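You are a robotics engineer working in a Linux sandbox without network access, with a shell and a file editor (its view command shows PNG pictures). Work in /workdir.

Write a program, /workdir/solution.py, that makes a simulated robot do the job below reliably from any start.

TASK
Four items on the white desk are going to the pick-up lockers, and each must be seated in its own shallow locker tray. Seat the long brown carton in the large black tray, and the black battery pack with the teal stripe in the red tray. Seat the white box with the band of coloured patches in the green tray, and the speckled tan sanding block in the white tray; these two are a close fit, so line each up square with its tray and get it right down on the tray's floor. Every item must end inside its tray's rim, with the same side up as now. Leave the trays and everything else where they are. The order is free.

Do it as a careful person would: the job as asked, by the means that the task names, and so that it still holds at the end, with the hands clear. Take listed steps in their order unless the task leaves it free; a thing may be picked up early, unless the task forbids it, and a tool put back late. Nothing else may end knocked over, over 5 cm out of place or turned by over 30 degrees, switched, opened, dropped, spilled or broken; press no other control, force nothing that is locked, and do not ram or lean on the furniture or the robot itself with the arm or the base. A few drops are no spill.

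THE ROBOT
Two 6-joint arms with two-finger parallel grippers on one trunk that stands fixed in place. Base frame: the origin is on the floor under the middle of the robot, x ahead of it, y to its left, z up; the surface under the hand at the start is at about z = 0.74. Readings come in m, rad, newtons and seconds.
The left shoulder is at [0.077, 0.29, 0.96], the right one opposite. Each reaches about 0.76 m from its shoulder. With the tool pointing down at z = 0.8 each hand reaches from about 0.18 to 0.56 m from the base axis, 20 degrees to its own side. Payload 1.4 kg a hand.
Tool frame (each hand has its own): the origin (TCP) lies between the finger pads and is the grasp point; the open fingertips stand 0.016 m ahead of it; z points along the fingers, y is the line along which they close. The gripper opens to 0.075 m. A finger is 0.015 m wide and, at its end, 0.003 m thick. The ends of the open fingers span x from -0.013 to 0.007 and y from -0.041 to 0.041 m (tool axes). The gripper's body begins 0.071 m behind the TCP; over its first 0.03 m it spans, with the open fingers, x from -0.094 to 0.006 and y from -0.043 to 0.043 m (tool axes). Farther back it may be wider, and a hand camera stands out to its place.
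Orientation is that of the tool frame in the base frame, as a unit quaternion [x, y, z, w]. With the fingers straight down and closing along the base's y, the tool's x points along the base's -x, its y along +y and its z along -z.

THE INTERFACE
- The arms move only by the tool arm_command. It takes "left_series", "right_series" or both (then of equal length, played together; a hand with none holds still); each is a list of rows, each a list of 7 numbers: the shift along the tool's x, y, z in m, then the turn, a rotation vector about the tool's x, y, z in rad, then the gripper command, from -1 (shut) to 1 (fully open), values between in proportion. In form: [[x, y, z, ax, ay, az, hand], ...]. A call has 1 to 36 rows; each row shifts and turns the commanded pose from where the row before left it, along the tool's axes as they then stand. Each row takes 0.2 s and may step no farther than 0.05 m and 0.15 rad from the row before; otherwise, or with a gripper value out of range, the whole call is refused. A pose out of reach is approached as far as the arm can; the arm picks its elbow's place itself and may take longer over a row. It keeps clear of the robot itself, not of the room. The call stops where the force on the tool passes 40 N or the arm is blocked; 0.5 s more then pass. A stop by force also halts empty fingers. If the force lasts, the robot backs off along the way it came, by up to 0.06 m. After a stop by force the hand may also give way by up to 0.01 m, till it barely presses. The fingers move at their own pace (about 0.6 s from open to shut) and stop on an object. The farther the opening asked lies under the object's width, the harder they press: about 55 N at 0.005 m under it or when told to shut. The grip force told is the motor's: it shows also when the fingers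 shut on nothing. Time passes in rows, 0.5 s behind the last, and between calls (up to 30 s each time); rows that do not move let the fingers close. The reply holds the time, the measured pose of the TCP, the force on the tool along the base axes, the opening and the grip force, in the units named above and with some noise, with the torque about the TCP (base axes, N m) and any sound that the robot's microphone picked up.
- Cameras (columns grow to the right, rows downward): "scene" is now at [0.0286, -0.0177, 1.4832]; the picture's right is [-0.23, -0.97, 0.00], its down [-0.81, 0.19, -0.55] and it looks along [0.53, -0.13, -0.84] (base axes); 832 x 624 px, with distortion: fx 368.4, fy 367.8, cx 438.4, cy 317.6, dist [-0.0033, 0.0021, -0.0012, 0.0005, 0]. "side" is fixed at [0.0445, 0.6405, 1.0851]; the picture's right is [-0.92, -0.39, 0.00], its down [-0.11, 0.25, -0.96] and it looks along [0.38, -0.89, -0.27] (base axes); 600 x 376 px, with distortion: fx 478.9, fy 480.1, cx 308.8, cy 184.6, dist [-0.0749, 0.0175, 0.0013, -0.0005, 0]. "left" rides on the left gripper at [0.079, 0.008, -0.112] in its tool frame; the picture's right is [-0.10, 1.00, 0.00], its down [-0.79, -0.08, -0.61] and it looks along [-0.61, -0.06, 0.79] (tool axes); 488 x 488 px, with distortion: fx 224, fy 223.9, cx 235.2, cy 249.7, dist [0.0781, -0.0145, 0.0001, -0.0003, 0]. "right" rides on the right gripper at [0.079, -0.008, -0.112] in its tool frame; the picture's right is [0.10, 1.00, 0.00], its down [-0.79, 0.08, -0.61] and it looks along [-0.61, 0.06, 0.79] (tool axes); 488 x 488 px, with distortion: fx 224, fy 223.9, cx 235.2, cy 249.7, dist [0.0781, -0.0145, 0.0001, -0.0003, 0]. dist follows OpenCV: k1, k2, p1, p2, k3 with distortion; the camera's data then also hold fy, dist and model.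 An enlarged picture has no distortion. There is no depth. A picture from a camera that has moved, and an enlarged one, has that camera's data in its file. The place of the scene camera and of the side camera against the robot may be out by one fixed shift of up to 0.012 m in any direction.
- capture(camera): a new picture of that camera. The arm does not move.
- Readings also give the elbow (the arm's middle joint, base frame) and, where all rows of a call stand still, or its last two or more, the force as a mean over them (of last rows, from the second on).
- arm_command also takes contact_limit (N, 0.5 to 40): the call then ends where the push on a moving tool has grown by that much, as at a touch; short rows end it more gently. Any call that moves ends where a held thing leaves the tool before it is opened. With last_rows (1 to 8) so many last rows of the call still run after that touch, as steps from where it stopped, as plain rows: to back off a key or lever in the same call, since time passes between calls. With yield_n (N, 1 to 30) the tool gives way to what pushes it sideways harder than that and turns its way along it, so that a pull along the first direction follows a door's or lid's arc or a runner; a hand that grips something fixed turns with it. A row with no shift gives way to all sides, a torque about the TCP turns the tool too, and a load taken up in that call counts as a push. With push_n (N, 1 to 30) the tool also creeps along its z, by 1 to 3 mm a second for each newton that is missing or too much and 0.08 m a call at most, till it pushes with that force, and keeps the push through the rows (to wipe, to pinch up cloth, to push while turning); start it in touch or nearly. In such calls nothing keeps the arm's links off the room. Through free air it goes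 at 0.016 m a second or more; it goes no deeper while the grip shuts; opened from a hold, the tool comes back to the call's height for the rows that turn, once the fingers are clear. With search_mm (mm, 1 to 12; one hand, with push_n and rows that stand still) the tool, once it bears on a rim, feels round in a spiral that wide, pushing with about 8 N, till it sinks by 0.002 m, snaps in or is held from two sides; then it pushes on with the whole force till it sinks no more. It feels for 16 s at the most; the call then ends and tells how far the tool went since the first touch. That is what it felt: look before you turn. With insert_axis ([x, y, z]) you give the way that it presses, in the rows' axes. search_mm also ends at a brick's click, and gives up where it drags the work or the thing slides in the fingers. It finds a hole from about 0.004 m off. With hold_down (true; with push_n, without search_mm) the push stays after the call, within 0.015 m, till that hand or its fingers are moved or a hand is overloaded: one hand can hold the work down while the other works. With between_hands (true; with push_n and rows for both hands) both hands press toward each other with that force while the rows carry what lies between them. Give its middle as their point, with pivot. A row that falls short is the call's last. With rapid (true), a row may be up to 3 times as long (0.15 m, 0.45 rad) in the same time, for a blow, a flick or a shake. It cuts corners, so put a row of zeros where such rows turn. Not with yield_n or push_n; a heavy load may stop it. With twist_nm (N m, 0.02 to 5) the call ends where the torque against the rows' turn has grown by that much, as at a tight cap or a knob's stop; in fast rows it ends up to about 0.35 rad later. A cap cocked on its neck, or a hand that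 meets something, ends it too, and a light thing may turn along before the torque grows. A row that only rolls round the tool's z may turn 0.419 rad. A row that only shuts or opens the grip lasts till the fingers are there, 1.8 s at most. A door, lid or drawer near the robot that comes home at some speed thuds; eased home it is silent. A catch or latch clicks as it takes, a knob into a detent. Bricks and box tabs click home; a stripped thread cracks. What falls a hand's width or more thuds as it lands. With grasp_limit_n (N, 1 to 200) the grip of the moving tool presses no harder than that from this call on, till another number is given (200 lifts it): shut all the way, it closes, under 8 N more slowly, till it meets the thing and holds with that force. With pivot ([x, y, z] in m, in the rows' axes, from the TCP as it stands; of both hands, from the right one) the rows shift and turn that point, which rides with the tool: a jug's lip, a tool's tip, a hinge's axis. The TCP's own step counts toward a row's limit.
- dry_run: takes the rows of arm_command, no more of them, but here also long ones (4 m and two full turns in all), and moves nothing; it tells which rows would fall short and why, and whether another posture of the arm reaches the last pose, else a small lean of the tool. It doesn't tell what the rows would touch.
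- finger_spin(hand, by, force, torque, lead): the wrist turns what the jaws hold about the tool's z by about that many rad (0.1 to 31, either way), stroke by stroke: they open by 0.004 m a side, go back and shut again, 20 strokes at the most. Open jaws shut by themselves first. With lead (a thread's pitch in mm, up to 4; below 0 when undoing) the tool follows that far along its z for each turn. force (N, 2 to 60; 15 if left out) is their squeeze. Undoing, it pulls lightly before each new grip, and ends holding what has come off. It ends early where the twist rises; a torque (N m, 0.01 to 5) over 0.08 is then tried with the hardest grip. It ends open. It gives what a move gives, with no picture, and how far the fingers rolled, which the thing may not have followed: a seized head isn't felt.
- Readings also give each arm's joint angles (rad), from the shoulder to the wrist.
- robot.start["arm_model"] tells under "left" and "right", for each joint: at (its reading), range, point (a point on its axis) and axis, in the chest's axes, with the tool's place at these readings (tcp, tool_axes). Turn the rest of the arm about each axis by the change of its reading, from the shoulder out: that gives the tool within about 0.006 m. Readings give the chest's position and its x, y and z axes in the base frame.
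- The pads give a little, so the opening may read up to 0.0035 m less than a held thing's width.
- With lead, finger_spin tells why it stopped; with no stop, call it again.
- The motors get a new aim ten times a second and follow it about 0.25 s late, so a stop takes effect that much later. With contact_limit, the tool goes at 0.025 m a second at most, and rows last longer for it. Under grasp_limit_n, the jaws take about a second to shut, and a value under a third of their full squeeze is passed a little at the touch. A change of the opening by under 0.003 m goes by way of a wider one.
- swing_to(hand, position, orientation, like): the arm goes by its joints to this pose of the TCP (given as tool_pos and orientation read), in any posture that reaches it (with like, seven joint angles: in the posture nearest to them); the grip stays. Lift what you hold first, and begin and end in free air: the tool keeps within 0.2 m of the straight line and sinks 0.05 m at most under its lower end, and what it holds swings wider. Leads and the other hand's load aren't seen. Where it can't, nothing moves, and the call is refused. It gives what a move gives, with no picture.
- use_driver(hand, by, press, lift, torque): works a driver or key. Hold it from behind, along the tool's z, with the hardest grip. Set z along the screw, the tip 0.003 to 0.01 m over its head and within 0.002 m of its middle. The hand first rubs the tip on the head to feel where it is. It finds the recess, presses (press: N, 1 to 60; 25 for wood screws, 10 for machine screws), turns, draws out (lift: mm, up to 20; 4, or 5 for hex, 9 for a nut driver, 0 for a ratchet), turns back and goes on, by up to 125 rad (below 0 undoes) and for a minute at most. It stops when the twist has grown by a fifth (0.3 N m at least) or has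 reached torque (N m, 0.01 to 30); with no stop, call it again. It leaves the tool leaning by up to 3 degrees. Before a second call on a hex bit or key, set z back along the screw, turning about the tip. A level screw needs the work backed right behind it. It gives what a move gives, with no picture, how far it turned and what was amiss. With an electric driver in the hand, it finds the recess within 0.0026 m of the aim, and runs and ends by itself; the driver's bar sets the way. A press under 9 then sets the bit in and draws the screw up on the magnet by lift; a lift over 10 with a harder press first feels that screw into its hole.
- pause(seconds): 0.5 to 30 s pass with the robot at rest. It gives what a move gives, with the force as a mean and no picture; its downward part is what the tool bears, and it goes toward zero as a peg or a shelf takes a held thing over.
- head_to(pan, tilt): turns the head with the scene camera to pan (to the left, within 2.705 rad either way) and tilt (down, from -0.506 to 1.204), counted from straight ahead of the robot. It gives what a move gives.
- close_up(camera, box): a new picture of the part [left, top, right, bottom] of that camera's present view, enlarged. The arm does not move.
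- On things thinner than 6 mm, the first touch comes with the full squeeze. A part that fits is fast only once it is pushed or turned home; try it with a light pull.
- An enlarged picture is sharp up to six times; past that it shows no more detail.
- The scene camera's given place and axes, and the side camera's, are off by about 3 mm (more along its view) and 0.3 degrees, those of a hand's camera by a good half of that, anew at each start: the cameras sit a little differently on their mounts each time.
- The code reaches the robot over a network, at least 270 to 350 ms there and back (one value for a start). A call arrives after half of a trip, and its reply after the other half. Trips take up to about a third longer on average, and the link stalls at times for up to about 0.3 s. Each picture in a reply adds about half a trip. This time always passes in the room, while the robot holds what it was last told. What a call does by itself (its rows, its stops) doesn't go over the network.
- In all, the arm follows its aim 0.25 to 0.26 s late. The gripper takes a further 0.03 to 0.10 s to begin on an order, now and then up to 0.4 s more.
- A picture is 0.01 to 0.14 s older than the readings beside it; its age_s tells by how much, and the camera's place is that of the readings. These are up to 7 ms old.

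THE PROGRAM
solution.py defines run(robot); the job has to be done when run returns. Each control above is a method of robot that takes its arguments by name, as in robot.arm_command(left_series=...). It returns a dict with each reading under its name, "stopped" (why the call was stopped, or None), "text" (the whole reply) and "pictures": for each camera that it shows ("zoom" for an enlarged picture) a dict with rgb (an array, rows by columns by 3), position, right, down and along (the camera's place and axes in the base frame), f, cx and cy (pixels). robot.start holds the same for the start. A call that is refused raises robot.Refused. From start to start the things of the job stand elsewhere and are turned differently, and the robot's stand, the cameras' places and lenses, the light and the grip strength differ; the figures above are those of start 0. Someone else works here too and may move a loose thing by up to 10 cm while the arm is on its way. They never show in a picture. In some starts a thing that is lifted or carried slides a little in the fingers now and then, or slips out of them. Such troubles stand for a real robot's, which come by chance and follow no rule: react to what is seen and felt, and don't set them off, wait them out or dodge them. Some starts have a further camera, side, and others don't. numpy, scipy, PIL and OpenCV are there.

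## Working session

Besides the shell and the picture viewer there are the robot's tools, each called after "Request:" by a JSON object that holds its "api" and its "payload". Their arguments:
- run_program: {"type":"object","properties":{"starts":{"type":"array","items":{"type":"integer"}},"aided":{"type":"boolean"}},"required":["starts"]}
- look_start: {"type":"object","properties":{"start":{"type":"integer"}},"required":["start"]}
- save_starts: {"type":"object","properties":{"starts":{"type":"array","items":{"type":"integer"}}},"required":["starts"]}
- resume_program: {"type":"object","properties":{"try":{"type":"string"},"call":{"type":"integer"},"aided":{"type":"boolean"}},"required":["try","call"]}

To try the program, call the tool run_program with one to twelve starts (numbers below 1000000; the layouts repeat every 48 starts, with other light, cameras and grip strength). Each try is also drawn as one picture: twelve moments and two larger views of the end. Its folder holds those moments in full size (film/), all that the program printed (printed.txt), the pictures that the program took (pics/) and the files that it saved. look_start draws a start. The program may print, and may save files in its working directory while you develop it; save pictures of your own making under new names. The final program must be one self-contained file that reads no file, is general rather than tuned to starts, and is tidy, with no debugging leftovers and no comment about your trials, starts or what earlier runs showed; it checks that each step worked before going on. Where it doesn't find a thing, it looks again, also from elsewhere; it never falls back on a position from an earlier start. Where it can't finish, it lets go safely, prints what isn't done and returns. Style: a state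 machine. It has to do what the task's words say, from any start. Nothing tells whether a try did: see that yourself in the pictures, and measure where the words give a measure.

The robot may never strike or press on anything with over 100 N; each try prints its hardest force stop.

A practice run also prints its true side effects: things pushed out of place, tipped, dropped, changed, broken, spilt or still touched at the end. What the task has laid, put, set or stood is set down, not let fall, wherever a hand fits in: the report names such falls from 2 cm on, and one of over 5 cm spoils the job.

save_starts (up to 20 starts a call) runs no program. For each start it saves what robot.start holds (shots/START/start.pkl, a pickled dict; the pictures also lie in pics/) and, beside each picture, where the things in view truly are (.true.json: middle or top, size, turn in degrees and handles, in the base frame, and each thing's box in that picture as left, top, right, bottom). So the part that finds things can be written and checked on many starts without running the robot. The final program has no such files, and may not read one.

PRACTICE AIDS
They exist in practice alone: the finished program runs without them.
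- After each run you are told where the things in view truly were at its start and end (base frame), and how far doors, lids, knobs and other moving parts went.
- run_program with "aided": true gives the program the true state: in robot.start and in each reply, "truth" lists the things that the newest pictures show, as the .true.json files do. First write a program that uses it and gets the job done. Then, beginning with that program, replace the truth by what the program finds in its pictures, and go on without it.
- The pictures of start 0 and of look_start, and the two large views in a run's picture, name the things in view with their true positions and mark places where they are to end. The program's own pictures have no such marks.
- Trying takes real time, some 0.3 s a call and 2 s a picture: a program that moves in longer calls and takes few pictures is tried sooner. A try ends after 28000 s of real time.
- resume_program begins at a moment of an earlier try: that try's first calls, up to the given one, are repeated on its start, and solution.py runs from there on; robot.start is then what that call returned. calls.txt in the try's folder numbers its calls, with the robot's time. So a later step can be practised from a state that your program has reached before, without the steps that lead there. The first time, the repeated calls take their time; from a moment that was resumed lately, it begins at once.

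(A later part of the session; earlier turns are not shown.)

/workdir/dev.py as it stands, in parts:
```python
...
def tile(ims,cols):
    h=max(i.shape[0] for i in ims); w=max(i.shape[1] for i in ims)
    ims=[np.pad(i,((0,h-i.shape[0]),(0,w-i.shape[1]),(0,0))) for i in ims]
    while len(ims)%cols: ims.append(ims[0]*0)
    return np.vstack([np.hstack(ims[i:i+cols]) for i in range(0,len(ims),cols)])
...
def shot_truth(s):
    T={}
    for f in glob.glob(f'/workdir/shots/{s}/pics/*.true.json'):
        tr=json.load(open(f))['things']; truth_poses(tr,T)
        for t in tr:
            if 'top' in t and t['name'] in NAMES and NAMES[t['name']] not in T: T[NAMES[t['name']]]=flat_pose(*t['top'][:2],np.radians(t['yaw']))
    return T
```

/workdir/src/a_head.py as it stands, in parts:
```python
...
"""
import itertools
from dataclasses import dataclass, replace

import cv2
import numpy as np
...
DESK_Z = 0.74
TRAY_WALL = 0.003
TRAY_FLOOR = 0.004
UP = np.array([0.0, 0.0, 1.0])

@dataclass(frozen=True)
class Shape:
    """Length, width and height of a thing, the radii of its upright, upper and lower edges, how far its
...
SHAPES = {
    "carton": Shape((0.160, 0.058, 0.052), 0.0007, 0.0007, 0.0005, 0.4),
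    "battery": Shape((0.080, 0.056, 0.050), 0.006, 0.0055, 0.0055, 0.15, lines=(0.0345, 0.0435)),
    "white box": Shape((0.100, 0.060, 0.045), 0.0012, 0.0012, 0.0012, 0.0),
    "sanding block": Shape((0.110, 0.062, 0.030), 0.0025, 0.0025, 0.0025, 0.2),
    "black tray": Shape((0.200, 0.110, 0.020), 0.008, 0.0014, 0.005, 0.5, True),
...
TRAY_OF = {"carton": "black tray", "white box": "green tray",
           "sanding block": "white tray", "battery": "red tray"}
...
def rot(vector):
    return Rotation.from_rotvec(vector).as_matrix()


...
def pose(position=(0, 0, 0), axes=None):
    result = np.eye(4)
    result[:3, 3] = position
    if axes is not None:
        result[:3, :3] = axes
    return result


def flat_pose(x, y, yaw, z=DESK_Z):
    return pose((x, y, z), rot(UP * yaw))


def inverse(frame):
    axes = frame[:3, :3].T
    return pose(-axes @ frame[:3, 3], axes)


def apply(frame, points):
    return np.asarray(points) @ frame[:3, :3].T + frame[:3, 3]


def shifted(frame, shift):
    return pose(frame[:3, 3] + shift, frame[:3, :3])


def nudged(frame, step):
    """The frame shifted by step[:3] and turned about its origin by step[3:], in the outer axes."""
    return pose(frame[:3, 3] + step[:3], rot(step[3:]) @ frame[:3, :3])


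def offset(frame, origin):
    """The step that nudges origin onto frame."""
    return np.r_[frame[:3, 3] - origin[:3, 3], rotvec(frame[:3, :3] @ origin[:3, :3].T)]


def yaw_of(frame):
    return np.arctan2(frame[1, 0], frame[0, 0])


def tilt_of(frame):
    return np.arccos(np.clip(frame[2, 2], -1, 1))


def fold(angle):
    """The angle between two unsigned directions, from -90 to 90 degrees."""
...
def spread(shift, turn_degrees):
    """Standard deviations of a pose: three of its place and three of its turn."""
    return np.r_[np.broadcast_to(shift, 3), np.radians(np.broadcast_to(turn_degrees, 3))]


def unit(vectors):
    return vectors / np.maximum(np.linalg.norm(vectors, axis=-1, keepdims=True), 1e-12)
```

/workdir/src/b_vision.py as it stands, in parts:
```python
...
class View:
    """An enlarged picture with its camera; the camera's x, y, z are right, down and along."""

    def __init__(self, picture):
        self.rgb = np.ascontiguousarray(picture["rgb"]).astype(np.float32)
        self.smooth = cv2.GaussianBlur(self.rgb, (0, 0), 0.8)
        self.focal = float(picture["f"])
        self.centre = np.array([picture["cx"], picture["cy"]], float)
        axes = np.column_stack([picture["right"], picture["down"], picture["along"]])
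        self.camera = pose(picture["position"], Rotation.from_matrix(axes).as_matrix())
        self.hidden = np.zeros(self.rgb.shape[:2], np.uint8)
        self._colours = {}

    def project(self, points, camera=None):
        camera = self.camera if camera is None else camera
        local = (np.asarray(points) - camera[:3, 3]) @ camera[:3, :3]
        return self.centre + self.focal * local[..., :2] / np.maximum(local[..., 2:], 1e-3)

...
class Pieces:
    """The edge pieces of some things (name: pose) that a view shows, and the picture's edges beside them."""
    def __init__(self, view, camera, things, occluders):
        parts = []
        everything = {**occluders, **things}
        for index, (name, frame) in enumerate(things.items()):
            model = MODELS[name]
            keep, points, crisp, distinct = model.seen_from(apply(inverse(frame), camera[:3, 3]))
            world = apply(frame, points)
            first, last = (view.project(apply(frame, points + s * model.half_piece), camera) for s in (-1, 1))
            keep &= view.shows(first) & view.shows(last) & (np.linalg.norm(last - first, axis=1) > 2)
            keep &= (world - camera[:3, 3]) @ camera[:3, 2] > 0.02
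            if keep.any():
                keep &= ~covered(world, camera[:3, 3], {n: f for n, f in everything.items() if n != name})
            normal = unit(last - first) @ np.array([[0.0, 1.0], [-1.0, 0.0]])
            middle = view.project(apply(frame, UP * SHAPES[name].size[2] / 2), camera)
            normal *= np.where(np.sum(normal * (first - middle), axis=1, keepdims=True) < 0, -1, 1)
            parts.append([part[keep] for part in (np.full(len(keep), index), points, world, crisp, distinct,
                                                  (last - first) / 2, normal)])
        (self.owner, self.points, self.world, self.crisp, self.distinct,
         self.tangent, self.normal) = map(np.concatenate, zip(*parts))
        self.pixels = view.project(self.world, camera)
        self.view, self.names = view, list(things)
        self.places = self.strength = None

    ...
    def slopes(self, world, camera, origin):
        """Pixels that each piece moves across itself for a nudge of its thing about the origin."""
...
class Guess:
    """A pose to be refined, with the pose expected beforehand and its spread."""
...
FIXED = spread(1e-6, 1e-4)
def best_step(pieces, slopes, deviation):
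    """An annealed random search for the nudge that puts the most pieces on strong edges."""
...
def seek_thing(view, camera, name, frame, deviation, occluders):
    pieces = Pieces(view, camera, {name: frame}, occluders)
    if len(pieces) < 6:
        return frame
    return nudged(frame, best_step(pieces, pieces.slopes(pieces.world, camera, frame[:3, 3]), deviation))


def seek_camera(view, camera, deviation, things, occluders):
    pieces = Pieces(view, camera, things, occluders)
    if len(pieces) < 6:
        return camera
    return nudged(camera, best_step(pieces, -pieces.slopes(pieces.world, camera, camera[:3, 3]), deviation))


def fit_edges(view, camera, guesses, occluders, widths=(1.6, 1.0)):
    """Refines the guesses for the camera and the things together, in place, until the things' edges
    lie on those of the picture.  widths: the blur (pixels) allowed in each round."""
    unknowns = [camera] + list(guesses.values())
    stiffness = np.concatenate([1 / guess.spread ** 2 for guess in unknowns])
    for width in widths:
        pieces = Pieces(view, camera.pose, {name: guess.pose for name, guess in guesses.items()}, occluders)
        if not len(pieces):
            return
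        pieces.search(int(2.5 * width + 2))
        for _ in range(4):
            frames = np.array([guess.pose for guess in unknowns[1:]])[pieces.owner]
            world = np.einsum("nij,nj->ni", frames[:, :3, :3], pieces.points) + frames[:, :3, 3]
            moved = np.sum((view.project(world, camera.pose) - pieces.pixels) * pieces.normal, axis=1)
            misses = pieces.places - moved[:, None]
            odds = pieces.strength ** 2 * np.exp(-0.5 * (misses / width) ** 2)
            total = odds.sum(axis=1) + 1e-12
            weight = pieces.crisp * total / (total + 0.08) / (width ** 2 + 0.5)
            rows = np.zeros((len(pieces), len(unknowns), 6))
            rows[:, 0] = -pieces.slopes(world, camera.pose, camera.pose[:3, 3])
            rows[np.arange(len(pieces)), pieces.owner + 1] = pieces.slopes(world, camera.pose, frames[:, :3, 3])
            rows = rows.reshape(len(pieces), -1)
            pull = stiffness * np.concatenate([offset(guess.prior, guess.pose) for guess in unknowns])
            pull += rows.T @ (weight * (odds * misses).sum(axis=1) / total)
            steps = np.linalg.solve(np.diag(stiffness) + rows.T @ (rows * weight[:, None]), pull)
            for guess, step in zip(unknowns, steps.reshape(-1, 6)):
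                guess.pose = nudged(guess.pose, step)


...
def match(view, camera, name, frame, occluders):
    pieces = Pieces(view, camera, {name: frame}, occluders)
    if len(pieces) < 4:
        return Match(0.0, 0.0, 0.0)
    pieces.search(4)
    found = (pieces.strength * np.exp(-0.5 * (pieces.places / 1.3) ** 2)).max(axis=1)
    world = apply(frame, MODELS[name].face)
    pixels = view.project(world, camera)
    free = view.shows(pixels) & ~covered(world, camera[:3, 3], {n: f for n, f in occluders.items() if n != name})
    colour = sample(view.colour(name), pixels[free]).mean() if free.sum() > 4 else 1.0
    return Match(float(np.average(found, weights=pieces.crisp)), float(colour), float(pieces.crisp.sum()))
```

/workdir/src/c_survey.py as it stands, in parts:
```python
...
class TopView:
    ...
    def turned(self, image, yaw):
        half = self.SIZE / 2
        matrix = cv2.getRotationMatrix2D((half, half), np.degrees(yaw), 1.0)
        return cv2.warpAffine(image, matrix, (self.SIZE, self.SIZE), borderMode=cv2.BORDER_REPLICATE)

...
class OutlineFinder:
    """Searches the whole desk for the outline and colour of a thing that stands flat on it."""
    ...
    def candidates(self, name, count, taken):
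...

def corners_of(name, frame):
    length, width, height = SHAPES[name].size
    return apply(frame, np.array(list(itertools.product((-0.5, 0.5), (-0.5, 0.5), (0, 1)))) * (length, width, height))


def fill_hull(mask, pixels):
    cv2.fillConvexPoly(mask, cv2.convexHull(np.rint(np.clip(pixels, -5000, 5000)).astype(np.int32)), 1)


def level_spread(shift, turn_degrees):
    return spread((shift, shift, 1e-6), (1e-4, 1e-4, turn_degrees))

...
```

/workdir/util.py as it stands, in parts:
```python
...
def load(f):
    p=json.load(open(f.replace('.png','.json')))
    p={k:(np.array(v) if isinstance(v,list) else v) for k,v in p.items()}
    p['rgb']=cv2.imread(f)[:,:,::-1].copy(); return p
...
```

```bash
cd /workdir && python - <<'EOF'
s=open('src/a_head.py').read()
s=s.replace('''import itertools
from dataclasses import dataclass, replace
''','''import itertools
from collections import Counter
from dataclasses import dataclass
''')
s=s.replace('''def flat_pose(x, y, yaw, z=DESK_Z):''','''def turned(roll=0.0, pitch=0.0, yaw=0.0):
    """A turn given in degrees: pitch about y, then roll about x, then yaw about z."""
    return pose(axes=Rotation.from_euler("yxz", (pitch, roll, yaw), degrees=True).as_matrix())


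def flat_pose(x, y, yaw, z=DESK_Z):''')
s=s.replace('''def apply(frame, points):
    return np.asarray(points) @ frame[:3, :3].T + frame[:3, 3]
''','''def apply(frame, points):
    return np.asarray(points) @ frame[:3, :3].T + frame[:3, 3]


def apply_each(frames, points):
    return points @ np.swapaxes(frames[..., :3, :3], -1, -2) + frames[..., None, :3, 3]
''')
s=s.replace('''def yaw_of(frame):''','''def gap(frame, other):
    """The distance and the angle between two frames."""
    return np.linalg.norm(offset(frame, other).reshape(2, 3), axis=1)


def between(start, end, shift, turn):
    """Poses from start (left out) to end, in steps no longer than given."""
    count = max(1, int(np.ceil(max(gap(start, end) / (shift, turn)))))
    return [nudged(start, offset(end, start) * k / count) for k in range(1, count + 1)]


def yaw_of(frame):''')
s=s.replace('''def tilt_of(frame):
    return np.arccos(np.clip(frame[2, 2], -1, 1))


''','')
s+='''

def corners_of(name, frame):
    """A thing's eight corners; those of its underside come first."""
    corners = np.array([(x, y, z) for z in (0, 1) for x in (-0.5, 0.5) for y in (-0.5, 0.5)])
    return apply(frame, corners * SHAPES[name].size)


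def without(things, *names):
    return {name: frame for name, frame in things.items() if name not in names}
'''
open('src/a_head.py','w').write(s)

s=open('src/b_vision.py').read()
s=s.replace('''    """An enlarged picture with its camera; the camera's x, y, z are right, down and along."""

    def __init__(self, picture):
''','''    """An enlarged picture with its camera; the camera's x, y, z are right, down and along.
    mount is the camera's pose on what carries it."""

    def __init__(self, picture, mount=None):
        self.mount = pose() if mount is None else mount
''')
a=s.index('def seek_camera'); b=s.index('def fit_edges')
s=s[:a]+'''def seek_carrier(view, carrier, deviation, things, occluders):
    camera = carrier @ view.mount
    pieces = Pieces(view, camera, things, occluders)
    if len(pieces) < 6:
        return carrier
    return nudged(carrier, best_step(pieces, -pieces.slopes(pieces.world, camera, carrier[:3, 3]), deviation))


'''+s[b:]
a=s.index('def fit_edges'); b=s.index('@dataclass\nclass Match')
f=s[a:b]
f=f.replace('def fit_edges(view, camera,','def fit_edges(view, carrier,').replace("for the camera and the things together, in place, until the things' edges\n    lie on","for the camera's carrier and the things together, in place, until the things'\n    edges lie on")
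f=f.replace('unknowns = [camera]','unknowns = [carrier]')
f=f.replace('''        pieces = Pieces(view, camera.pose, {name: guess.pose for name, guess in guesses.items()}, occluders)
''','''        things = {name: guess.pose for name, guess in guesses.items()}
        pieces = Pieces(view, carrier.pose @ view.mount, things, occluders)
''')
f=f.replace('''        for _ in range(4):
''','''        for _ in range(4):
            camera = carrier.pose @ view.mount
''')
f=f.replace('view.project(world, camera.pose)','view.project(world, camera)').replace('pieces.slopes(world, camera.pose, camera.pose[:3, 3])','pieces.slopes(world, camera, carrier.pose[:3, 3])').replace('pieces.slopes(world, camera.pose, frames','pieces.slopes(world, camera, frames')
s=s[:a]+f+s[b:]
s=s.replace("{n: f for n, f in everything.items() if n != name})","without(everything, name))").replace("{n: f for n, f in occluders.items() if n != name})","without(occluders, name))")
s+='''

def settle_on_edges(view, carrier, name, frame, deviation, occluders):
    """The best pose of one thing near the given one, and how well it fits."""
    camera = carrier @ view.mount
    guess = Guess(seek_thing(view, camera, name, frame, deviation, occluders), 2 * deviation, frame)
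    fit_edges(view, Guess(carrier, FIXED), {name: guess}, occluders)
    return guess.pose, match(view, camera, name, guess.pose, occluders)


def level_spread(shift, turn_degrees):
    return spread((shift, shift, 1e-6), (1e-4, 1e-4, turn_degrees))


def fill_hull(mask, pixels):
    cv2.fillConvexPoly(mask, cv2.convexHull(np.rint(np.clip(pixels, -5000, 5000)).astype(np.int32)), 1)
'''
open('src/b_vision.py','w').write(s)

s=open('src/c_survey.py').read()
s=s[:s.index('def corners_of')].rstrip()+'\n'
open('src/c_survey.py','w').write(s)
EOF
cat > src/d_hand.py <<'EOF'


# ---------------------------------------------------------------- the gripper's shape (tool axes)

FULL_OPENING = 0.075
FINGER_FRONT = 0.007
# Cuts across a finger: their z, the x of the slanted back edge, and the finger's thickness.
FINGER_SECTIONS = ((0.016, -0.010, 0.003), (0.006, -0.021, 0.005), (-0.008, -0.036, 0.010),
                   (-0.024, -0.053, 0.020), (-0.036, -0.066, 0.032), (-0.066, -0.094, 0.034))


def finger_outline(opening, side):
    return np.array([[(x, side * (opening / 2 + y), z) for x in (back, FINGER_FRONT) for y in (0, thickness)]
                     for z, back, thickness in FINGER_SECTIONS])


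def hand_spheres(opening):
    """Rows of x, y, z and radius that outline the fingers, the gripper's body and its camera."""
    fingers = np.vstack([finger_outline(opening, side).reshape(-1, 3) for side in (-1, 1)])
    body = [(x, y, -0.09, 0.02) for x in (-0.076, -0.044, -0.012) for y in (-0.028, 0, 0.028)]
    rest = [(-0.044, 0, -0.13, 0.038), (-0.044, 0, -0.166, 0.04), (0.04, 0, -0.125, 0.01), (0.088, 0, -0.123, 0.02)]
    return np.vstack([np.c_[fingers, np.zeros(len(fingers))], body, rest])


def hide_gripper(view, opening):
    """Marks the part of a hand camera's view that the gripper covers."""
    body = list(itertools.product((-0.094, 0.014), (-0.055, 0.055), (-0.062, -0.10)))
    fill_hull(view.hidden, view.project(body, view.mount))
    for side in (-1, 1):
        sections = view.project(finger_outline(opening, side), view.mount)
        for first, second in zip(sections, sections[1:]):
            fill_hull(view.hidden, np.vstack([first, second]))
    margin = 2 * int(view.focal * 0.02) + 1
    view.hidden = cv2.dilate(view.hidden, np.ones((margin, margin), np.uint8))
EOF
cat > src/e_arm.py <<'EOF'


# ---------------------------------------------------------------- the arms

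class Kinematics:
    """One arm in closed form.  Joint values here are: swing, shoulder pitch from upright, elbow bend,
    wrist pitch, wrist side angle and tool roll."""
    SHOULDER_OUT = 0.02
    UPPER_ARM = 0.264
    FOREARM = np.hypot(0.245, 0.06)
    FOREARM_RISE = np.arctan2(0.06, 0.245)
    WRIST = 0.074
    WRIST_IN_TOOL = np.array([-0.044, 0.0, -0.1664])
    LOW = np.array([-1.6, -1.50, FOREARM_RISE + 0.1, -1.53, -1.5, -2.05])
    HIGH = np.array([1.6, 2.03, 3.0, 1.53, 1.5, 2.05])

    def __init__(self, base):
        self.base = np.asarray(base, float)

    def solve(self, tools):
        """Joint values for tool poses, and by how much each pose lies within the stretched arm's reach."""
        x, z = tools[..., :3, 0], tools[..., :3, 2]
        wrist = tools[..., :3, 3] + tools[..., :3, :3] @ self.WRIST_IN_TOOL - self.base
        swing = np.arctan2(wrist[..., 1], wrist[..., 0])
        outward = np.stack([np.cos(swing), np.sin(swing), 0 * swing], axis=-1)
        sideways = np.cross(UP, outward)
        pitch = np.arctan2(-z[..., 2], np.sum(z * outward, axis=-1))
        side = np.arcsin(np.clip(np.sum(z * sideways, axis=-1), -1, 1))
        under = -np.sin(pitch)[..., None] * outward - np.cos(pitch)[..., None] * UP
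        roll = np.arctan2(np.sum(np.cross(under, x) * z, axis=-1), np.sum(under * x, axis=-1))
        out = np.hypot(wrist[..., 0], wrist[..., 1]) - self.SHOULDER_OUT - self.WRIST * np.cos(pitch)
        up = wrist[..., 2] + self.WRIST * np.sin(pitch)
        cosine = (out ** 2 + up ** 2 - self.UPPER_ARM ** 2 - self.FOREARM ** 2) / (2 * self.UPPER_ARM * self.FOREARM)
        bend = np.arccos(np.clip(cosine, -1, 1))
        shoulder = np.arctan2(out, up) - np.arctan2(self.FOREARM * np.sin(bend),
                                                    self.UPPER_ARM + self.FOREARM * np.cos(bend))
        elbow = bend + self.FOREARM_RISE
        joints = np.stack([swing, shoulder, elbow, pitch - shoulder - elbow + np.pi / 2, side, roll], axis=-1)
        return joints, self.UPPER_ARM + self.FOREARM - np.hypot(out, up)

    def play(self, joints):
        """The angle between the joints and the nearest end of their ranges; the straight elbow doesn't count."""
        return np.minimum(np.delete(joints - self.LOW, 2, axis=-1).min(axis=-1), (self.HIGH - joints).min(axis=-1))

    def links(self, joints):
        """The places of the elbow and of the wrist's pitch joint."""
        swing, shoulder, elbow = np.moveaxis(joints[..., :3, None], -2, 0)
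        outward = np.concatenate([np.cos(swing), np.sin(swing), 0 * swing], axis=-1)
        forearm = shoulder + elbow - self.FOREARM_RISE
        elbow_at = (self.base + outward * (self.SHOULDER_OUT + self.UPPER_ARM * np.sin(shoulder))
                    + UP * self.UPPER_ARM * np.cos(shoulder))
        return elbow_at, elbow_at + self.FOREARM * (outward * np.sin(forearm) + UP * np.cos(forearm))

    def tool(self, joints):
        wrist = rot(UP * joints[0]) @ rot([0, joints[1:4].sum() - np.pi / 2, 0])
        axes = wrist @ rot(UP * joints[4]) @ rot([0, np.pi / 2, 0]) @ rot(UP * joints[5])
        return pose(self.links(joints)[1] + wrist[:, 0] * self.WRIST - axes @ self.WRIST_IN_TOOL, axes)


class Halted(Exception):
    """A move ended early."""


class Arm:
    """Steers one arm by its true pose, which is its reading plus the error last seen by its camera."""
    PARKED = np.array([0.0, -0.9, 2.12, 1.13, 0.0, 0.0])
    MOST_LAG = 0.07
    CLOSE_UP = [44, 0, 444, 340]

    def __init__(self, robot, side):
        self.robot, self.side, self.reply = robot, side, robot.start
        points = np.array(robot.start["arm_model"][side]["point"]) + robot.start["chest position"]
        self.kinematics = Kinematics((*points[0, :2], points[1, 2]))
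        self.mount = inverse(self.reading) @ View(robot.start["pictures"][side]).camera
        self.command, self.grip = self.reading, 1.0
        self.error = np.zeros(6)
        self.last_seen = None
        self.parked = False

    @property
    def reading(self):
        axes = Rotation.from_quat(self.reply[self.side + "_orientation"]).as_matrix()
        return pose(self.reply[self.side + "_tool_pos"], axes)

    @property
    def tool(self):
        return nudged(self.reading, self.error)

    @property
    def opening(self):
        return self.reply[self.side + "_grip_width"]

    def solve(self, tools):
        """Joint values that bring the tool truly to these poses, and the reach to spare."""
        readings = np.array(tools)
        readings[..., :3, 3] -= self.error[:3]
        readings[..., :3, :3] = rot(-self.error[3:]) @ readings[..., :3, :3]
        return self.kinematics.solve(readings)

    def tool_at(self, joints):
        return nudged(self.kinematics.tool(joints), self.error)

    def drawn_in(self, tool):
        """The pose, moved toward the shoulder if it lies out of reach."""
        for _ in range(4):
            spare = self.solve(tool)[1]
            if spare < 0.003:
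                inward = unit((self.kinematics.base - tool[:3, 3]) * (1, 1, 0))
                tool = shifted(tool, inward * (0.004 - spare))
        return tool

    def joint_path(self, *stations):
        """Poses on straight lines through the given joint values."""
        return [self.tool_at(joints) for start, end in zip(stations, stations[1:])
                for joints in np.linspace(start, end, 2 + int(np.abs(end - start).max() / 0.08))[1:]]

    def send(self, commands, **options):
        rows = []
        for command in commands:
            for waypoint in between(self.command, command, 0.045, 0.14):
                step = offset(inverse(self.command) @ waypoint, pose())
                rows.append([float(value) for value in (*step, self.grip)])
                self.command = waypoint
        for first in range(0, len(rows), 36):
            self.reply = self.robot.arm_command(**{self.side + "_series": rows[first:first + 36]}, **options)
            if self.reply["stopped"] or any("out of reach" in key for key in self.reply):
                self.command = self.reading
                raise Halted(self.reply["stopped"] or "out of reach")

    def follow(self, path, allow_for_lag=True, **options):
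        """Moves along true poses.  The soft joints are commanded as far ahead as they now lag."""
        lag = self.kinematics.solve(self.command)[0] - self.kinematics.solve(self.reading)[0]
        lag = np.clip(lag, -self.MOST_LAG, self.MOST_LAG) * allow_for_lag
        joints = np.clip(self.solve(np.array(path))[0] + lag, Kinematics.LOW, Kinematics.HIGH)
        self.parked = False
        self.send([self.kinematics.tool(values) for values in joints], **options)

    def move_to(self, tool, step=0.015, **options):
        self.follow(between(self.tool, tool, step, 4 * step), **options)

    def rise(self, height):
        self.move_to(self.drawn_in(shifted(self.tool, UP * height)), 0.01)

    def settle(self):
        for _ in range(8):
            before = self.reading
            self.reply = self.robot.pause(seconds=0.5)
            if np.all(gap(before, self.reading) < (0.0005, 0.004)):
                return

    def steer(self, tool, tolerance, rounds=4):
        """Corrects the pose by the readings until it is within the tolerance."""
        for _ in range(rounds):
            self.settle()
            if np.all(gap(tool, self.tool) < (tolerance, 8 * tolerance)):
                return
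            self.move_to(tool)

    def set_opening(self, opening):
        self.grip = float(np.clip(2 * opening / FULL_OPENING - 1, -1, 1))
        self.send([self.command])

    def park(self):
        """Folds the arm straight back toward its shoulder, then swings it out of the head camera's view."""
        if not self.parked:
            joints = self.solve(self.tool)[0]
            folded = np.r_[joints[0], self.PARKED[1:]]
            self.follow(self.joint_path(joints, folded, self.PARKED), allow_for_lag=False)
            self.parked = True

    def picture(self):
        self.settle()
        view = View(self.robot.close_up(camera=self.side, box=self.CLOSE_UP)["pictures"]["zoom"], self.mount)
        hide_gripper(view, self.opening)
        return view
EOF
cat > src/f_desk.py <<'EOF'


# ---------------------------------------------------------------- the map of the desk

@dataclass
class Obstacle:
    """A box about the middle of its underside; a hollow one has only the walls of a tray."""
    frame: np.ndarray
    size: tuple
    hollow: bool = False

    def distance(self, points):
        half = np.array(self.size) / 2
        beyond = np.abs(apply(inverse(self.frame), points) - UP * half[2]) - half
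        across = np.linalg.norm(np.maximum(beyond[..., :2], 0), axis=-1) + np.minimum(beyond[..., :2].max(axis=-1), 0)
        if self.hollow:
            across = np.maximum(across, -across - TRAY_WALL)
        return (np.hypot(np.maximum(across, 0), np.maximum(beyond[..., 2], 0))
                + np.minimum(np.maximum(across, beyond[..., 2]), 0))


def obstacle(name, frame):
    return Obstacle(frame, SHAPES[name].size, SHAPES[name].hollow)


def underside(name):
    """Points spread over an item's underside."""
    length, width, _ = SHAPES[name].size
    along = np.linspace(-length / 2, length / 2, 2 + int(length / 0.015))
    return np.array(list(itertools.product(along, np.linspace(-width / 2, width / 2, 5), [0.0])))


def room_in_tray(name, local):
    """How far an item's underside, posed in its tray's frame, stays inside the rim."""
    inner = np.array(SHAPES[TRAY_OF[name]].size[:2]) / 2 - TRAY_WALL
    return np.min(inner - np.abs(corners_of(name, local)[:4, :2]))


class Desk:
    """Where the desk and the things on it are, as the cameras last showed."""
    WORK_AREA = np.array([0.49, 0.5])
    # Furniture round the work area, from the desk's near left corner: ranges of x and y, and height.
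    FURNITURE = {"tent": ((0.06, 0.8), (-1.1, -0.505), 1.0), "spools": ((0.5, 0.8), (-0.505, 0.0), 0.4),
                 "left rack foot": ((0.435, 0.8), (-0.075, -0.055), 0.015),
                 "right rack foot": ((0.435, 0.8), (-0.505, -0.485), 0.015),
                 "side table": ((0.0, 0.8), (0.09, 0.8), 0.15), "lamp": ((0.1, 0.8), (0.23, 0.8), 0.6)}
    SEARCH_ORDER = ("green tray", "red tray", "black tray", "carton", "battery",
                    "sanding block", "white tray", "white box")
    LOOK_ALIKE = {"battery": "black tray", "sanding block": "carton", "white box": "white tray"}
    LEAST_SCORE = {**dict.fromkeys(SHAPES, 0.42), "black tray": 0.3}

    def __init__(self):
        self.corner = None
        self.things = {}

    def within(self, points, margin=0.0):
        inward = (points[..., :2] - self.corner) * (1, -1)
        return np.all((inward > margin) & (inward < self.WORK_AREA - margin), axis=-1)

    def obstacles(self, *leave_out):
        result = {name: obstacle(name, frame) for name, frame in without(self.things, *leave_out).items()}
        for name, (xs, ys, height) in self.FURNITURE.items():
            middle = self.corner + (np.mean(xs), np.mean(ys))
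            result[name] = Obstacle(flat_pose(*middle, 0.0), (np.ptp(xs), np.ptp(ys), height))
        return result

    def over_a_tray(self, name, frame):
        if name not in TRAY_OF:
            return False
        points = apply(frame, underside(name)) * (1, 1, 0) + UP * (DESK_Z + TRAY_FLOOR)
        return any(Obstacle(tray, SHAPES[other].size).distance(points).min() < -0.002
                   for other, tray in self.things.items() if SHAPES[other].hollow)

    def freedom(self, name, shift, turn_degrees):
        """The spread of a thing's pose.  Only an item on or in a tray may stand higher or askew."""
        if self.over_a_tray(name, self.things[name]):
            return spread(shift, turn_degrees)
        return level_spread(shift, turn_degrees)

    def is_seated(self, name):
        if name not in self.things or TRAY_OF[name] not in self.things:
            return False
        local = inverse(self.things[TRAY_OF[name]]) @ self.things[name]
        heights = corners_of(name, local)[:4, 2] - TRAY_FLOOR
        return room_in_tray(name, local) > -0.002 and heights.max() < 0.0065

    def search(self, view, names):
        """Finds the named things in a view of the desk; those that it doesn't show leave the map."""
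        finder = OutlineFinder(view, self.within)
        carrier = view.camera @ inverse(view.mount)
        for name in (name for name in self.SEARCH_ORDER if name in names):
            taken, rival = view.hidden.copy(), self.LOOK_ALIKE.get(name)
            if rival in self.things:
                fill_hull(taken, view.project(corners_of(rival, self.things[rival])))
            others, close = without(self.things, name), level_spread(0.004, 2)
            frame, fit = max((settle_on_edges(view, carrier, name, candidate, close, others)
                              for candidate in finder.candidates(name, 5, taken)), key=lambda found: found[1].score)
            if self.over_a_tray(name, frame):
                frame, fit = settle_on_edges(view, carrier, name, shifted(frame, UP * 0.008), spread(0.005, 5), others)
            if name in self.things:
                known, known_fit = settle_on_edges(view, carrier, name, self.things.pop(name), close, others)
                if known_fit.score > fit.score - 0.06:
                    frame, fit = known, known_fit
            if fit.score > self.LEAST_SCORE[name]:
                self.things[name] = frame

    def locate_hand(self, view, expected, deviation, held):
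        """The hand's pose in the map, the refined map, each thing's fit and the fit of all.
        held: the item in the hand, posed in the tool's axes."""
        things = without(self.things, *held)
        wide = spread(0.008, 2.5)
        starts = [(expected, deviation), (expected, wide)]
        starts += [(nudged(expected, spread(0.0, turn)), wide) for turn in ((0, 4, 0), (0, -4, 0), (4, 0, 0), (-4, 0, 0))]
        best = None
        for tool, reach in starts:
            for scale in (1.0, 0.4):
                occluders = {name: tool @ frame for name, frame in held.items()}
                tool = seek_carrier(view, tool, reach * scale, things, occluders)
            hand = Guess(tool, 1.5 * np.maximum(reach, deviation), expected)
            guesses = {name: Guess(frame, self.freedom(name, 0.0015, 0.8)) for name, frame in things.items()}
            fit_edges(view, hand, guesses, occluders)
            refined = {name: guess.pose for name, guess in guesses.items()}
            fits = {name: match(view, hand.pose @ view.mount, name, frame, {**refined, **occluders})
                    for name, frame in refined.items()}
            quality = sum(fit.edges * fit.count for fit in fits.values()) / (5 + sum(fit.count for fit in fits.values()))
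            if best is None or quality > best[3] + 0.03:
                best = hand.pose, refined, fits, quality
            if quality > 0.48:
                break
        return best
EOF
cat > src/g_plan.py <<'EOF'


# ---------------------------------------------------------------- choosing grasps and paths

STRAIGHT_DOWN = pose(axes=np.diag([-1.0, 1.0, -1.0]))
END_FOR_END = turned(yaw=180)
HOVER = 0.075


def grasps_of(name):
    """Poses of the tool in an item's frame, and how poor each is.  The fingers close across the item,
    lean along it, and keep their tips above the rim of the tray that it will stand in."""
    length, _, height = SHAPES[name].size
    tips = finger_outline(0.0, 1)[0]
    poses, costs = [], []
    for lean, along in itertools.product(range(-20, 56, 5), np.linspace(-0.38, 0.38, 9) * length):
        axes = turned(pitch=-lean) @ STRAIGHT_DOWN
        lowest = max(height - 0.019, 0.015 - apply(axes, tips)[:, 2].min())
        lever = along + 0.006 * np.sin(np.radians(lean))
        for z in {lowest, max(lowest, height - 0.011)}:
            poses.append(shifted(axes, (along, 0, z)))
            costs.append((lean / (35 if lean > 0 else 12)) ** 2 + (lever / 0.02) ** 2 + 100 * (z - lowest))
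    return np.array(poses), np.array(costs)


def seats_of(name):
    """Poses of an item in its tray's frame from which it comes to lie on the floor, and how poor each is."""
    poses, costs = [], []
    for roll, pitch, yaw, shift in itertools.product((0, -7, 7, -14, 14), (0, -8, 8), (0, -4, 4, -8, 8), (0, -9, 9)):
        local = shifted(turned(roll, pitch, yaw), (shift / 1000, 0, 0))
        local = shifted(local, UP * (TRAY_FLOOR - corners_of(name, local)[:, 2].min()))
        cost = (roll / 6) ** 2 + (pitch / 5) ** 2 + (yaw / 4) ** 2 + (shift / 8) ** 2
        if cost == 0 or room_in_tray(name, local) > 0.0034:
            poses += [local, local @ END_FOR_END]
            costs += [cost, cost]
    return np.array(poses), np.array(costs)


def skews():
    """Turns by which the open fingers may be out of square with an item; closing them squares it."""
    angles = list(itertools.product((0, -7, 7, -14, 14), repeat=2))
    return (np.array([turned(roll, 0, yaw) for roll, yaw in angles]),
            np.array([(roll / 5.5) ** 2 + (yaw / 8) ** 2 for roll, yaw in angles]))


GRASPS = {name: grasps_of(name) for name in TRAY_OF}
SEATS = {name: seats_of(name) for name in TRAY_OF}
SKEWS = skews()


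def clearances(arm, tools, opening, obstacles):
    """For each tool pose, the arm's distance from each obstacle (last axis) and from the desk top."""
    spheres = hand_spheres(opening)
    elbow, wrist = arm.kinematics.links(arm.solve(tools)[0])
    forearm = np.stack([wrist + (elbow - wrist) * share for share in np.linspace(0, 1, 5)], axis=-2)
    points = np.concatenate([apply_each(tools, spheres[:, :3]), forearm + arm.error[:3]], axis=-2)
    radii = np.r_[spheres[:, 3], np.full(5, 0.04)]
    distances = [(thing.distance(points) - radii).min(axis=-1) for thing in obstacles.values()]
    return np.stack(distances, axis=-1), (points[..., 2] - radii).min(axis=-1) - DESK_Z


def best_options(arm, tools, costs, opening, obstacles, close_by=None, tried=8):
    """tools holds several poses (second axis) for each case (first axis).  Gives for each case the least
    cost, counting reach and clearance, and which pose has it.  close_by names an obstacle that may be near."""
    joints, spare = arm.solve(tools)
    raised = tools.copy()
    raised[..., 2, 3] += HOVER
    play = np.minimum(arm.kinematics.play(joints), arm.kinematics.play(arm.solve(raised)[0]) + 0.05)
    costs = costs + 0.04 / np.maximum(spare, 1e-4) + 0.1 / np.maximum(play, 1e-3)
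    costs[(spare < 0.003) | (play < 0.05)] = np.inf
    cases, options = np.broadcast_arrays(np.arange(len(costs))[:, None], np.argsort(costs, axis=1)[:, :tried])
    costs = costs[cases, options]
    possible = np.isfinite(costs)
    if possible.any():
        apart, above = clearances(arm, tools[cases[possible], options[possible]], opening, obstacles)
        wanted = np.array([0.002 if name == close_by else 0.012 for name in obstacles])
        crowding = np.sum((wanted / np.maximum(apart, 1e-4)) ** 2, axis=1) + (0.005 / np.maximum(above, 1e-4)) ** 2
        costs[possible] += np.where((apart.min(axis=1) > 0.0015) & (above > 0.003), crowding, np.inf)
    best = costs.argmin(axis=1)
    return costs[cases[:, 0], best], options[cases[:, 0], best]


def path_is_free(arm, tools, opening, obstacles, margin):
    tools = np.array(tools)
    joints, spare = arm.solve(tools)
    if spare.min() < 0.001 or arm.kinematics.play(joints).min() < 0 or np.abs(np.diff(joints, axis=0)).max(initial=0) > 0.7:
        return False
    apart, above = clearances(arm, tools, opening, obstacles)
    return apart.min() > margin and above.min() > margin


def release_opening(name):
    return SHAPES[name].size[1] + 0.009


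def with_clear_underside(name, frame, height):
    return shifted(frame, UP * max(0.0, DESK_Z + height - corners_of(name, frame)[:, 2].min()))


@dataclass
class Move:
    """One carry of an item.  hold and pick are tool poses in the item's frame: once it is gripped, and
    before the fingers close.  spot is where it is set down on the desk, or None for its tray."""
    name: str
    arm: Arm
    pick: np.ndarray
    hold: np.ndarray
    spot: np.ndarray
    cost: float


class Planner:
    RELAY_COST = 6.0

    def __init__(self, desk, name):
        self.desk, self.name = desk, name
        self.holds, self.hold_costs = GRASPS[name]

    def picks(self, arm):
        """For each hold, the cost of picking the item up with it and the tool's pose in the item's frame."""
        centres, axes = np.tile(np.eye(4), (2, len(self.holds), 1, 1, 1))
        centres[:, 0, :3, 3], axes[:, 0, :3, :3] = self.holds[:, :3, 3], self.holds[:, :3, :3]
        options = centres @ SKEWS[0] @ axes
        options = np.concatenate([options, END_FOR_END @ options], axis=1)
        costs, chosen = best_options(arm, self.desk.things[self.name] @ options, np.tile(SKEWS[1], 2),
                                     FULL_OPENING, self.desk.obstacles(), self.name)
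        return costs + self.hold_costs, options[np.arange(len(options)), chosen]

    def seatings(self, arm, holds, flip=slice(None), tried=8):
        """For each hold, the cost of seating the item with it and the item's pose in the tray."""
        seats, costs = (part[flip] for part in SEATS[self.name])
        tray = TRAY_OF[self.name]
        items = self.desk.things[tray] @ seats
        costs, chosen = best_options(arm, items @ holds[:, None], costs, release_opening(self.name),
                                     self.desk.obstacles(self.name), tray, tried)
        return costs, items[chosen]

    def free_spots(self):
        xs, ys = (np.arange(0.08, side - 0.06, 0.03) for side in Desk.WORK_AREA)
        spots = np.array([flat_pose(*(self.desk.corner + (x, -y)), yaw)
                          for x, y, yaw in itertools.product(xs, ys, np.radians(np.arange(0, 180, 15)))])
        points = apply_each(spots, underside(self.name) + UP * TRAY_FLOOR)
        free = self.desk.within(points, 0.015).all(axis=1)
        for thing in self.desk.obstacles(self.name).values():
            free &= Obstacle(thing.frame, thing.size).distance(points).min(axis=1) > 0.018
        return spots[free]

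    def at_spots(self, arm, spots, costs):
        """For each spot, the least cost of holding the item there, with the hold and the item's pose."""
        few = np.argsort(costs)[:30]
        items = np.repeat(np.stack([spots, spots @ END_FOR_END], axis=1), len(few), axis=1)
        few = np.tile(few, 2)
        totals, chosen = best_options(arm, items @ self.holds[few], costs[few], FULL_OPENING,
                                      self.desk.obstacles(self.name), tried=4)
        return totals, few[chosen], items[np.arange(len(spots)), chosen]

    def approach(self, arm, tool):
        """A free path from the parked arm to above a tool pose, or None."""
        hover = arm.drawn_in(shifted(tool, UP * HOVER))
        joints = arm.solve(hover)[0]
        path = arm.joint_path(Arm.PARKED, np.r_[joints[0], Arm.PARKED[1:]], joints)
        return path if path_is_free(arm, path, FULL_OPENING, self.desk.obstacles(), 0.012) else None

    def carry(self, arm, hold, start, goal):
        """The lowest free path of the tool that takes the item from above start to above goal, or None."""
        obstacles = self.desk.obstacles(self.name)
        turn = (yaw_of(goal) - yaw_of(start) + np.pi) % (2 * np.pi) - np.pi
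        for height, angle in itertools.product(np.arange(0.025, 0.1, 0.01), (turn, turn - np.copysign(2 * np.pi, turn))):
            first, last = (with_clear_underside(self.name, frame, height) for frame in (start, goal))
            middle = pose((first[:3, 3] + last[:3, 3]) / 2, rot(UP * angle / 2) @ first[:3, :3])
            items = [first] + between(first, middle, 0.018, 0.08) + between(middle, last, 0.018, 0.08)
            tools = np.array([arm.drawn_in(item @ hold) for item in items])
            points = apply_each(tools @ inverse(hold), underside(self.name))
            if (min(thing.distance(points).min() for thing in obstacles.values()) > 0.014
                    and path_is_free(arm, tools, SHAPES[self.name].size[1], obstacles, 0.008)):
                return list(tools)
        return None

    def direct_moves(self, arm, picks, seatings):
        costs = picks[0] + seatings[0]
        return [(Move(self.name, arm, picks[1][k], self.holds[k], None, costs[k]), seatings[1][k])
                for k in np.argsort(costs)[:25]]

    def relay_moves(self, picks, seatings):
        """Moves to a free spot from which either arm can then seat the item."""
        spots = self.free_spots()
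        if not len(spots):
            return []
        onward = np.min([self.at_spots(arm, spots, self.hold_costs + costs)[0] for arm, (costs, _) in seatings.items()], axis=0)
        onward += self.RELAY_COST + 8 * np.linalg.norm(spots[:, :3, 3] - self.desk.things[self.name][:3, 3], axis=1)
        moves = []
        for arm, (pick_costs, tools) in picks.items():
            costs, holds, items = self.at_spots(arm, spots, pick_costs)
            moves += [(Move(self.name, arm, tools[holds[k]], self.holds[holds[k]], items[k], costs[k] + onward[k]), items[k])
                      for k in np.argsort(costs + onward)[:25]]
        return moves

    def best_move(self, pickers, arms, relay=True):
        """The best move with free paths by which one of the pickers brings the item on, or None."""
        picks = {arm: self.picks(arm) for arm in pickers}
        seatings = {arm: self.seatings(arm, self.holds) for arm in arms}
        best = self.first_free([move for arm in pickers for move in self.direct_moves(arm, picks[arm], seatings[arm])])
        if best is None or (relay and best.cost > self.RELAY_COST + 3):
            other = self.first_free(self.relay_moves(picks, seatings))
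            if other is not None and (best is None or other.cost < best.cost):
                best = other
        return best

    def first_free(self, moves):
        for move, goal in sorted(moves, key=lambda entry: entry[0].cost):
            tool = self.desk.things[self.name] @ move.pick
            if (np.isfinite(move.cost) and self.approach(move.arm, tool)
                    and self.carry(move.arm, move.hold, tool @ inverse(move.hold), goal)):
                return move
        return None
EOF
cat > p1.py <<'EOF'
from dev import *
import sys
class R: pass
for s in range(20):
    r=R(); r.start=pickle.load(open(f'shots/{s}/start.pkl','rb')); arms=[Arm(r,h) for h in('left','right')]
    T=shot_truth(s); d=Desk(); d.things=dict(T)
    nominal={0:(0,0),1:(.05,.05),2:(.05,.05),3:(.05,.1),4:(.05,0),5:(.1,0),6:(0,0),7:(.05,0),8:(.05,0),9:(.05,.05),10:(.05,0),11:(.1,.05),12:(.05,.05),13:(0,.05),14:(.05,.05),15:(0,0),16:(.05,.05),17:(.05,0),18:(0,0),19:(.05,0)}[s]
    d.corner=np.array([.242,.151])+nominal
    o=f'{s:2d} '; t0=time.time()
    for n in('white box','sanding block','carton','battery'):
        o+=n[-5:]+':'
        for leg in range(3):
            P=Planner(d,n); m=P.best_move(arms,arms,relay=leg==0)
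            if m is None: o+=' NONE'; break
            z=m.hold[:3,2]; sk=np.degrees(min(gap(m.pick,m.hold)[1],gap(END_FOR_END@m.pick,m.hold)[1]))
            o+=f' {m.arm.side[0]}{np.degrees(np.arctan2(z[0],-z[2])):.0f}/{m.hold[0,3]*1000:.0f}/s{sk:.0f}/r{m.arm.solve(d.things[n]@m.pick)[1]*1000:.0f} c{m.cost:.0f}'
            if m.spot is None: d.things[n]=P.seatings(m.arm,m.hold[None])[1][0]; d.things[n]=flat_pose(*d.things[n][:2,3],yaw_of(d.things[n]),.744); break
            d.things[n]=m.spot; o+=' >'
        o+=' | '
    print(o,f'{time.time()-t0:.0f}s',flush=True)
EOF
python p1.py
```

```text
 0 e box: r20/-9/s0/r76 c3 | block: l15/0/s0/r67 c3 | arton: r5/0/s0/r128 c3 | ttery: r50/-15/s0/r27 c5 |  2s
 1 e box: l30/-9/s0/r56 c4 | block: l15/0/s0/r71 c3 | arton: r20/0/s0/r149 c3 | ttery: l55/-15/s7/r24 c9 |  2s
 2 e box: l40/-19/s7/r32 c6 | block: l25/-10/s0/r49 c3 | arton: r10/0/s0/r104 c4 | ttery: r55/-30/s0/r16 c9 |  2s
 3 e box: l35/-19/s0/r148 c4 | block: l25/0/s0/r71 c3 | arton: r15/0/s0/r110 c2 | ttery: l55/-23/s0/r45 c7 |  2s
 4 e box: r25/0/s0/r47 c3 | block: l30/-10/s0/r50 c4 | arton: r15/0/s0/r165 c2 | ttery: l55/-23/s0/r61 c10 |  2s
 5 e box: l45/-9/s0/r41 c6 | block: l40/-10/s0/r37 c5 | arton: r15/0/s0/r158 c2 | ttery: r55/-30/s16/r14 c17 |  2s
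 6 e box: r25/-9/s0/r92 c5 | block: l5/0/s0/r56 c5 | arton: r10/0/s0/r165 c2 | ttery: r50/-8/s0/r27 c5 |  2s
 7 e box: l50/-9/s7/r87 c9 | block: l50/-21/s7/r20 c8 | arton: r10/0/s0/r119 c3 | ttery: r45/-30/s20/r15 c22 |  3s
 8 e box: r30/-9/s0/r24 c4 | block: l20/0/s0/r69 c3 | arton: r35/-15/s0/r170 c3 | ttery: l45/-8/s0/r38 c16 > r40/-8/s0/r134 c4 |  3s
 9 e box: l25/9/s0/r51 c5 | block: l20/0/s0/r53 c3 | arton: r10/0/s0/r117 c2 | ttery: r55/-23/s0/r10 c12 |  3s
10 e box: r30/-9/s0/r49 c3 | block: l20/10/s7/r23 c7 | arton: r10/0/s0/r151 c3 | ttery: l50/-23/s0/r27 c18 > r30/-8/s0/r102 c3 |  3s
11 e box: l30/-19/s0/r62 c4 | block: l30/-10/s0/r50 c4 | arton: r10/0/s0/r62 c4 | ttery: l55/-23/s7/r21 c25 > r40/8/s0/r164 c9 |  3s
12 e box: l20/0/s0/r65 c4 | block: l15/0/s0/r68 c3 | arton: r10/0/s0/r91 c3 | ttery: NONE |  3s
13 e box: l20/0/s0/r71 c3 | block: l20/0/s0/r68 c3 | arton: r0/15/s0/r122 c4 | ttery: r40/-8/s0/r30 c4 |  2s
14 e box: l25/0/s0/r78 c3 | block: l30/-10/s0/r51 c4 | arton: r10/0/s0/r147 c4 | ttery: l55/-30/s0/r77 c8 |  2s
15 e box: r15/0/s0/r51 c3 | block: l15/0/s0/r104 c3 | arton: r30/-15/s0/r234 c5 | ttery: r45/-8/s7/r20 c12 |  3s
16 e box: l25/-9/s0/r78 c5 | block: l10/0/s0/r62 c3 | arton: r0/15/s0/r86 c4 | ttery: l55/-23/s7/r18 c20 > r45/-8/s0/r100 c5 |  3s
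17 e box: l30/0/s0/r56 c3 | block: l20/0/s0/r69 c3 | arton: r10/0/s0/r140 c2 | ttery: l55/-30/s0/r90 c18 |  3s
18 e box: l25/-9/s0/r85 c3 | block: l20/0/s0/r99 c3 | arton: r25/-15/s0/r242 c4 | ttery: r50/-15/s16/r18 c12 |  3s
19 e box: r20/0/s0/r56 c3 | block: l-15/0/s10/r9 c13 | arton: r0/15/s0/r127 c3 | ttery: r55/-15/s10/r19 c19 > r30/-8/s0/r71 c3 |  4s
```

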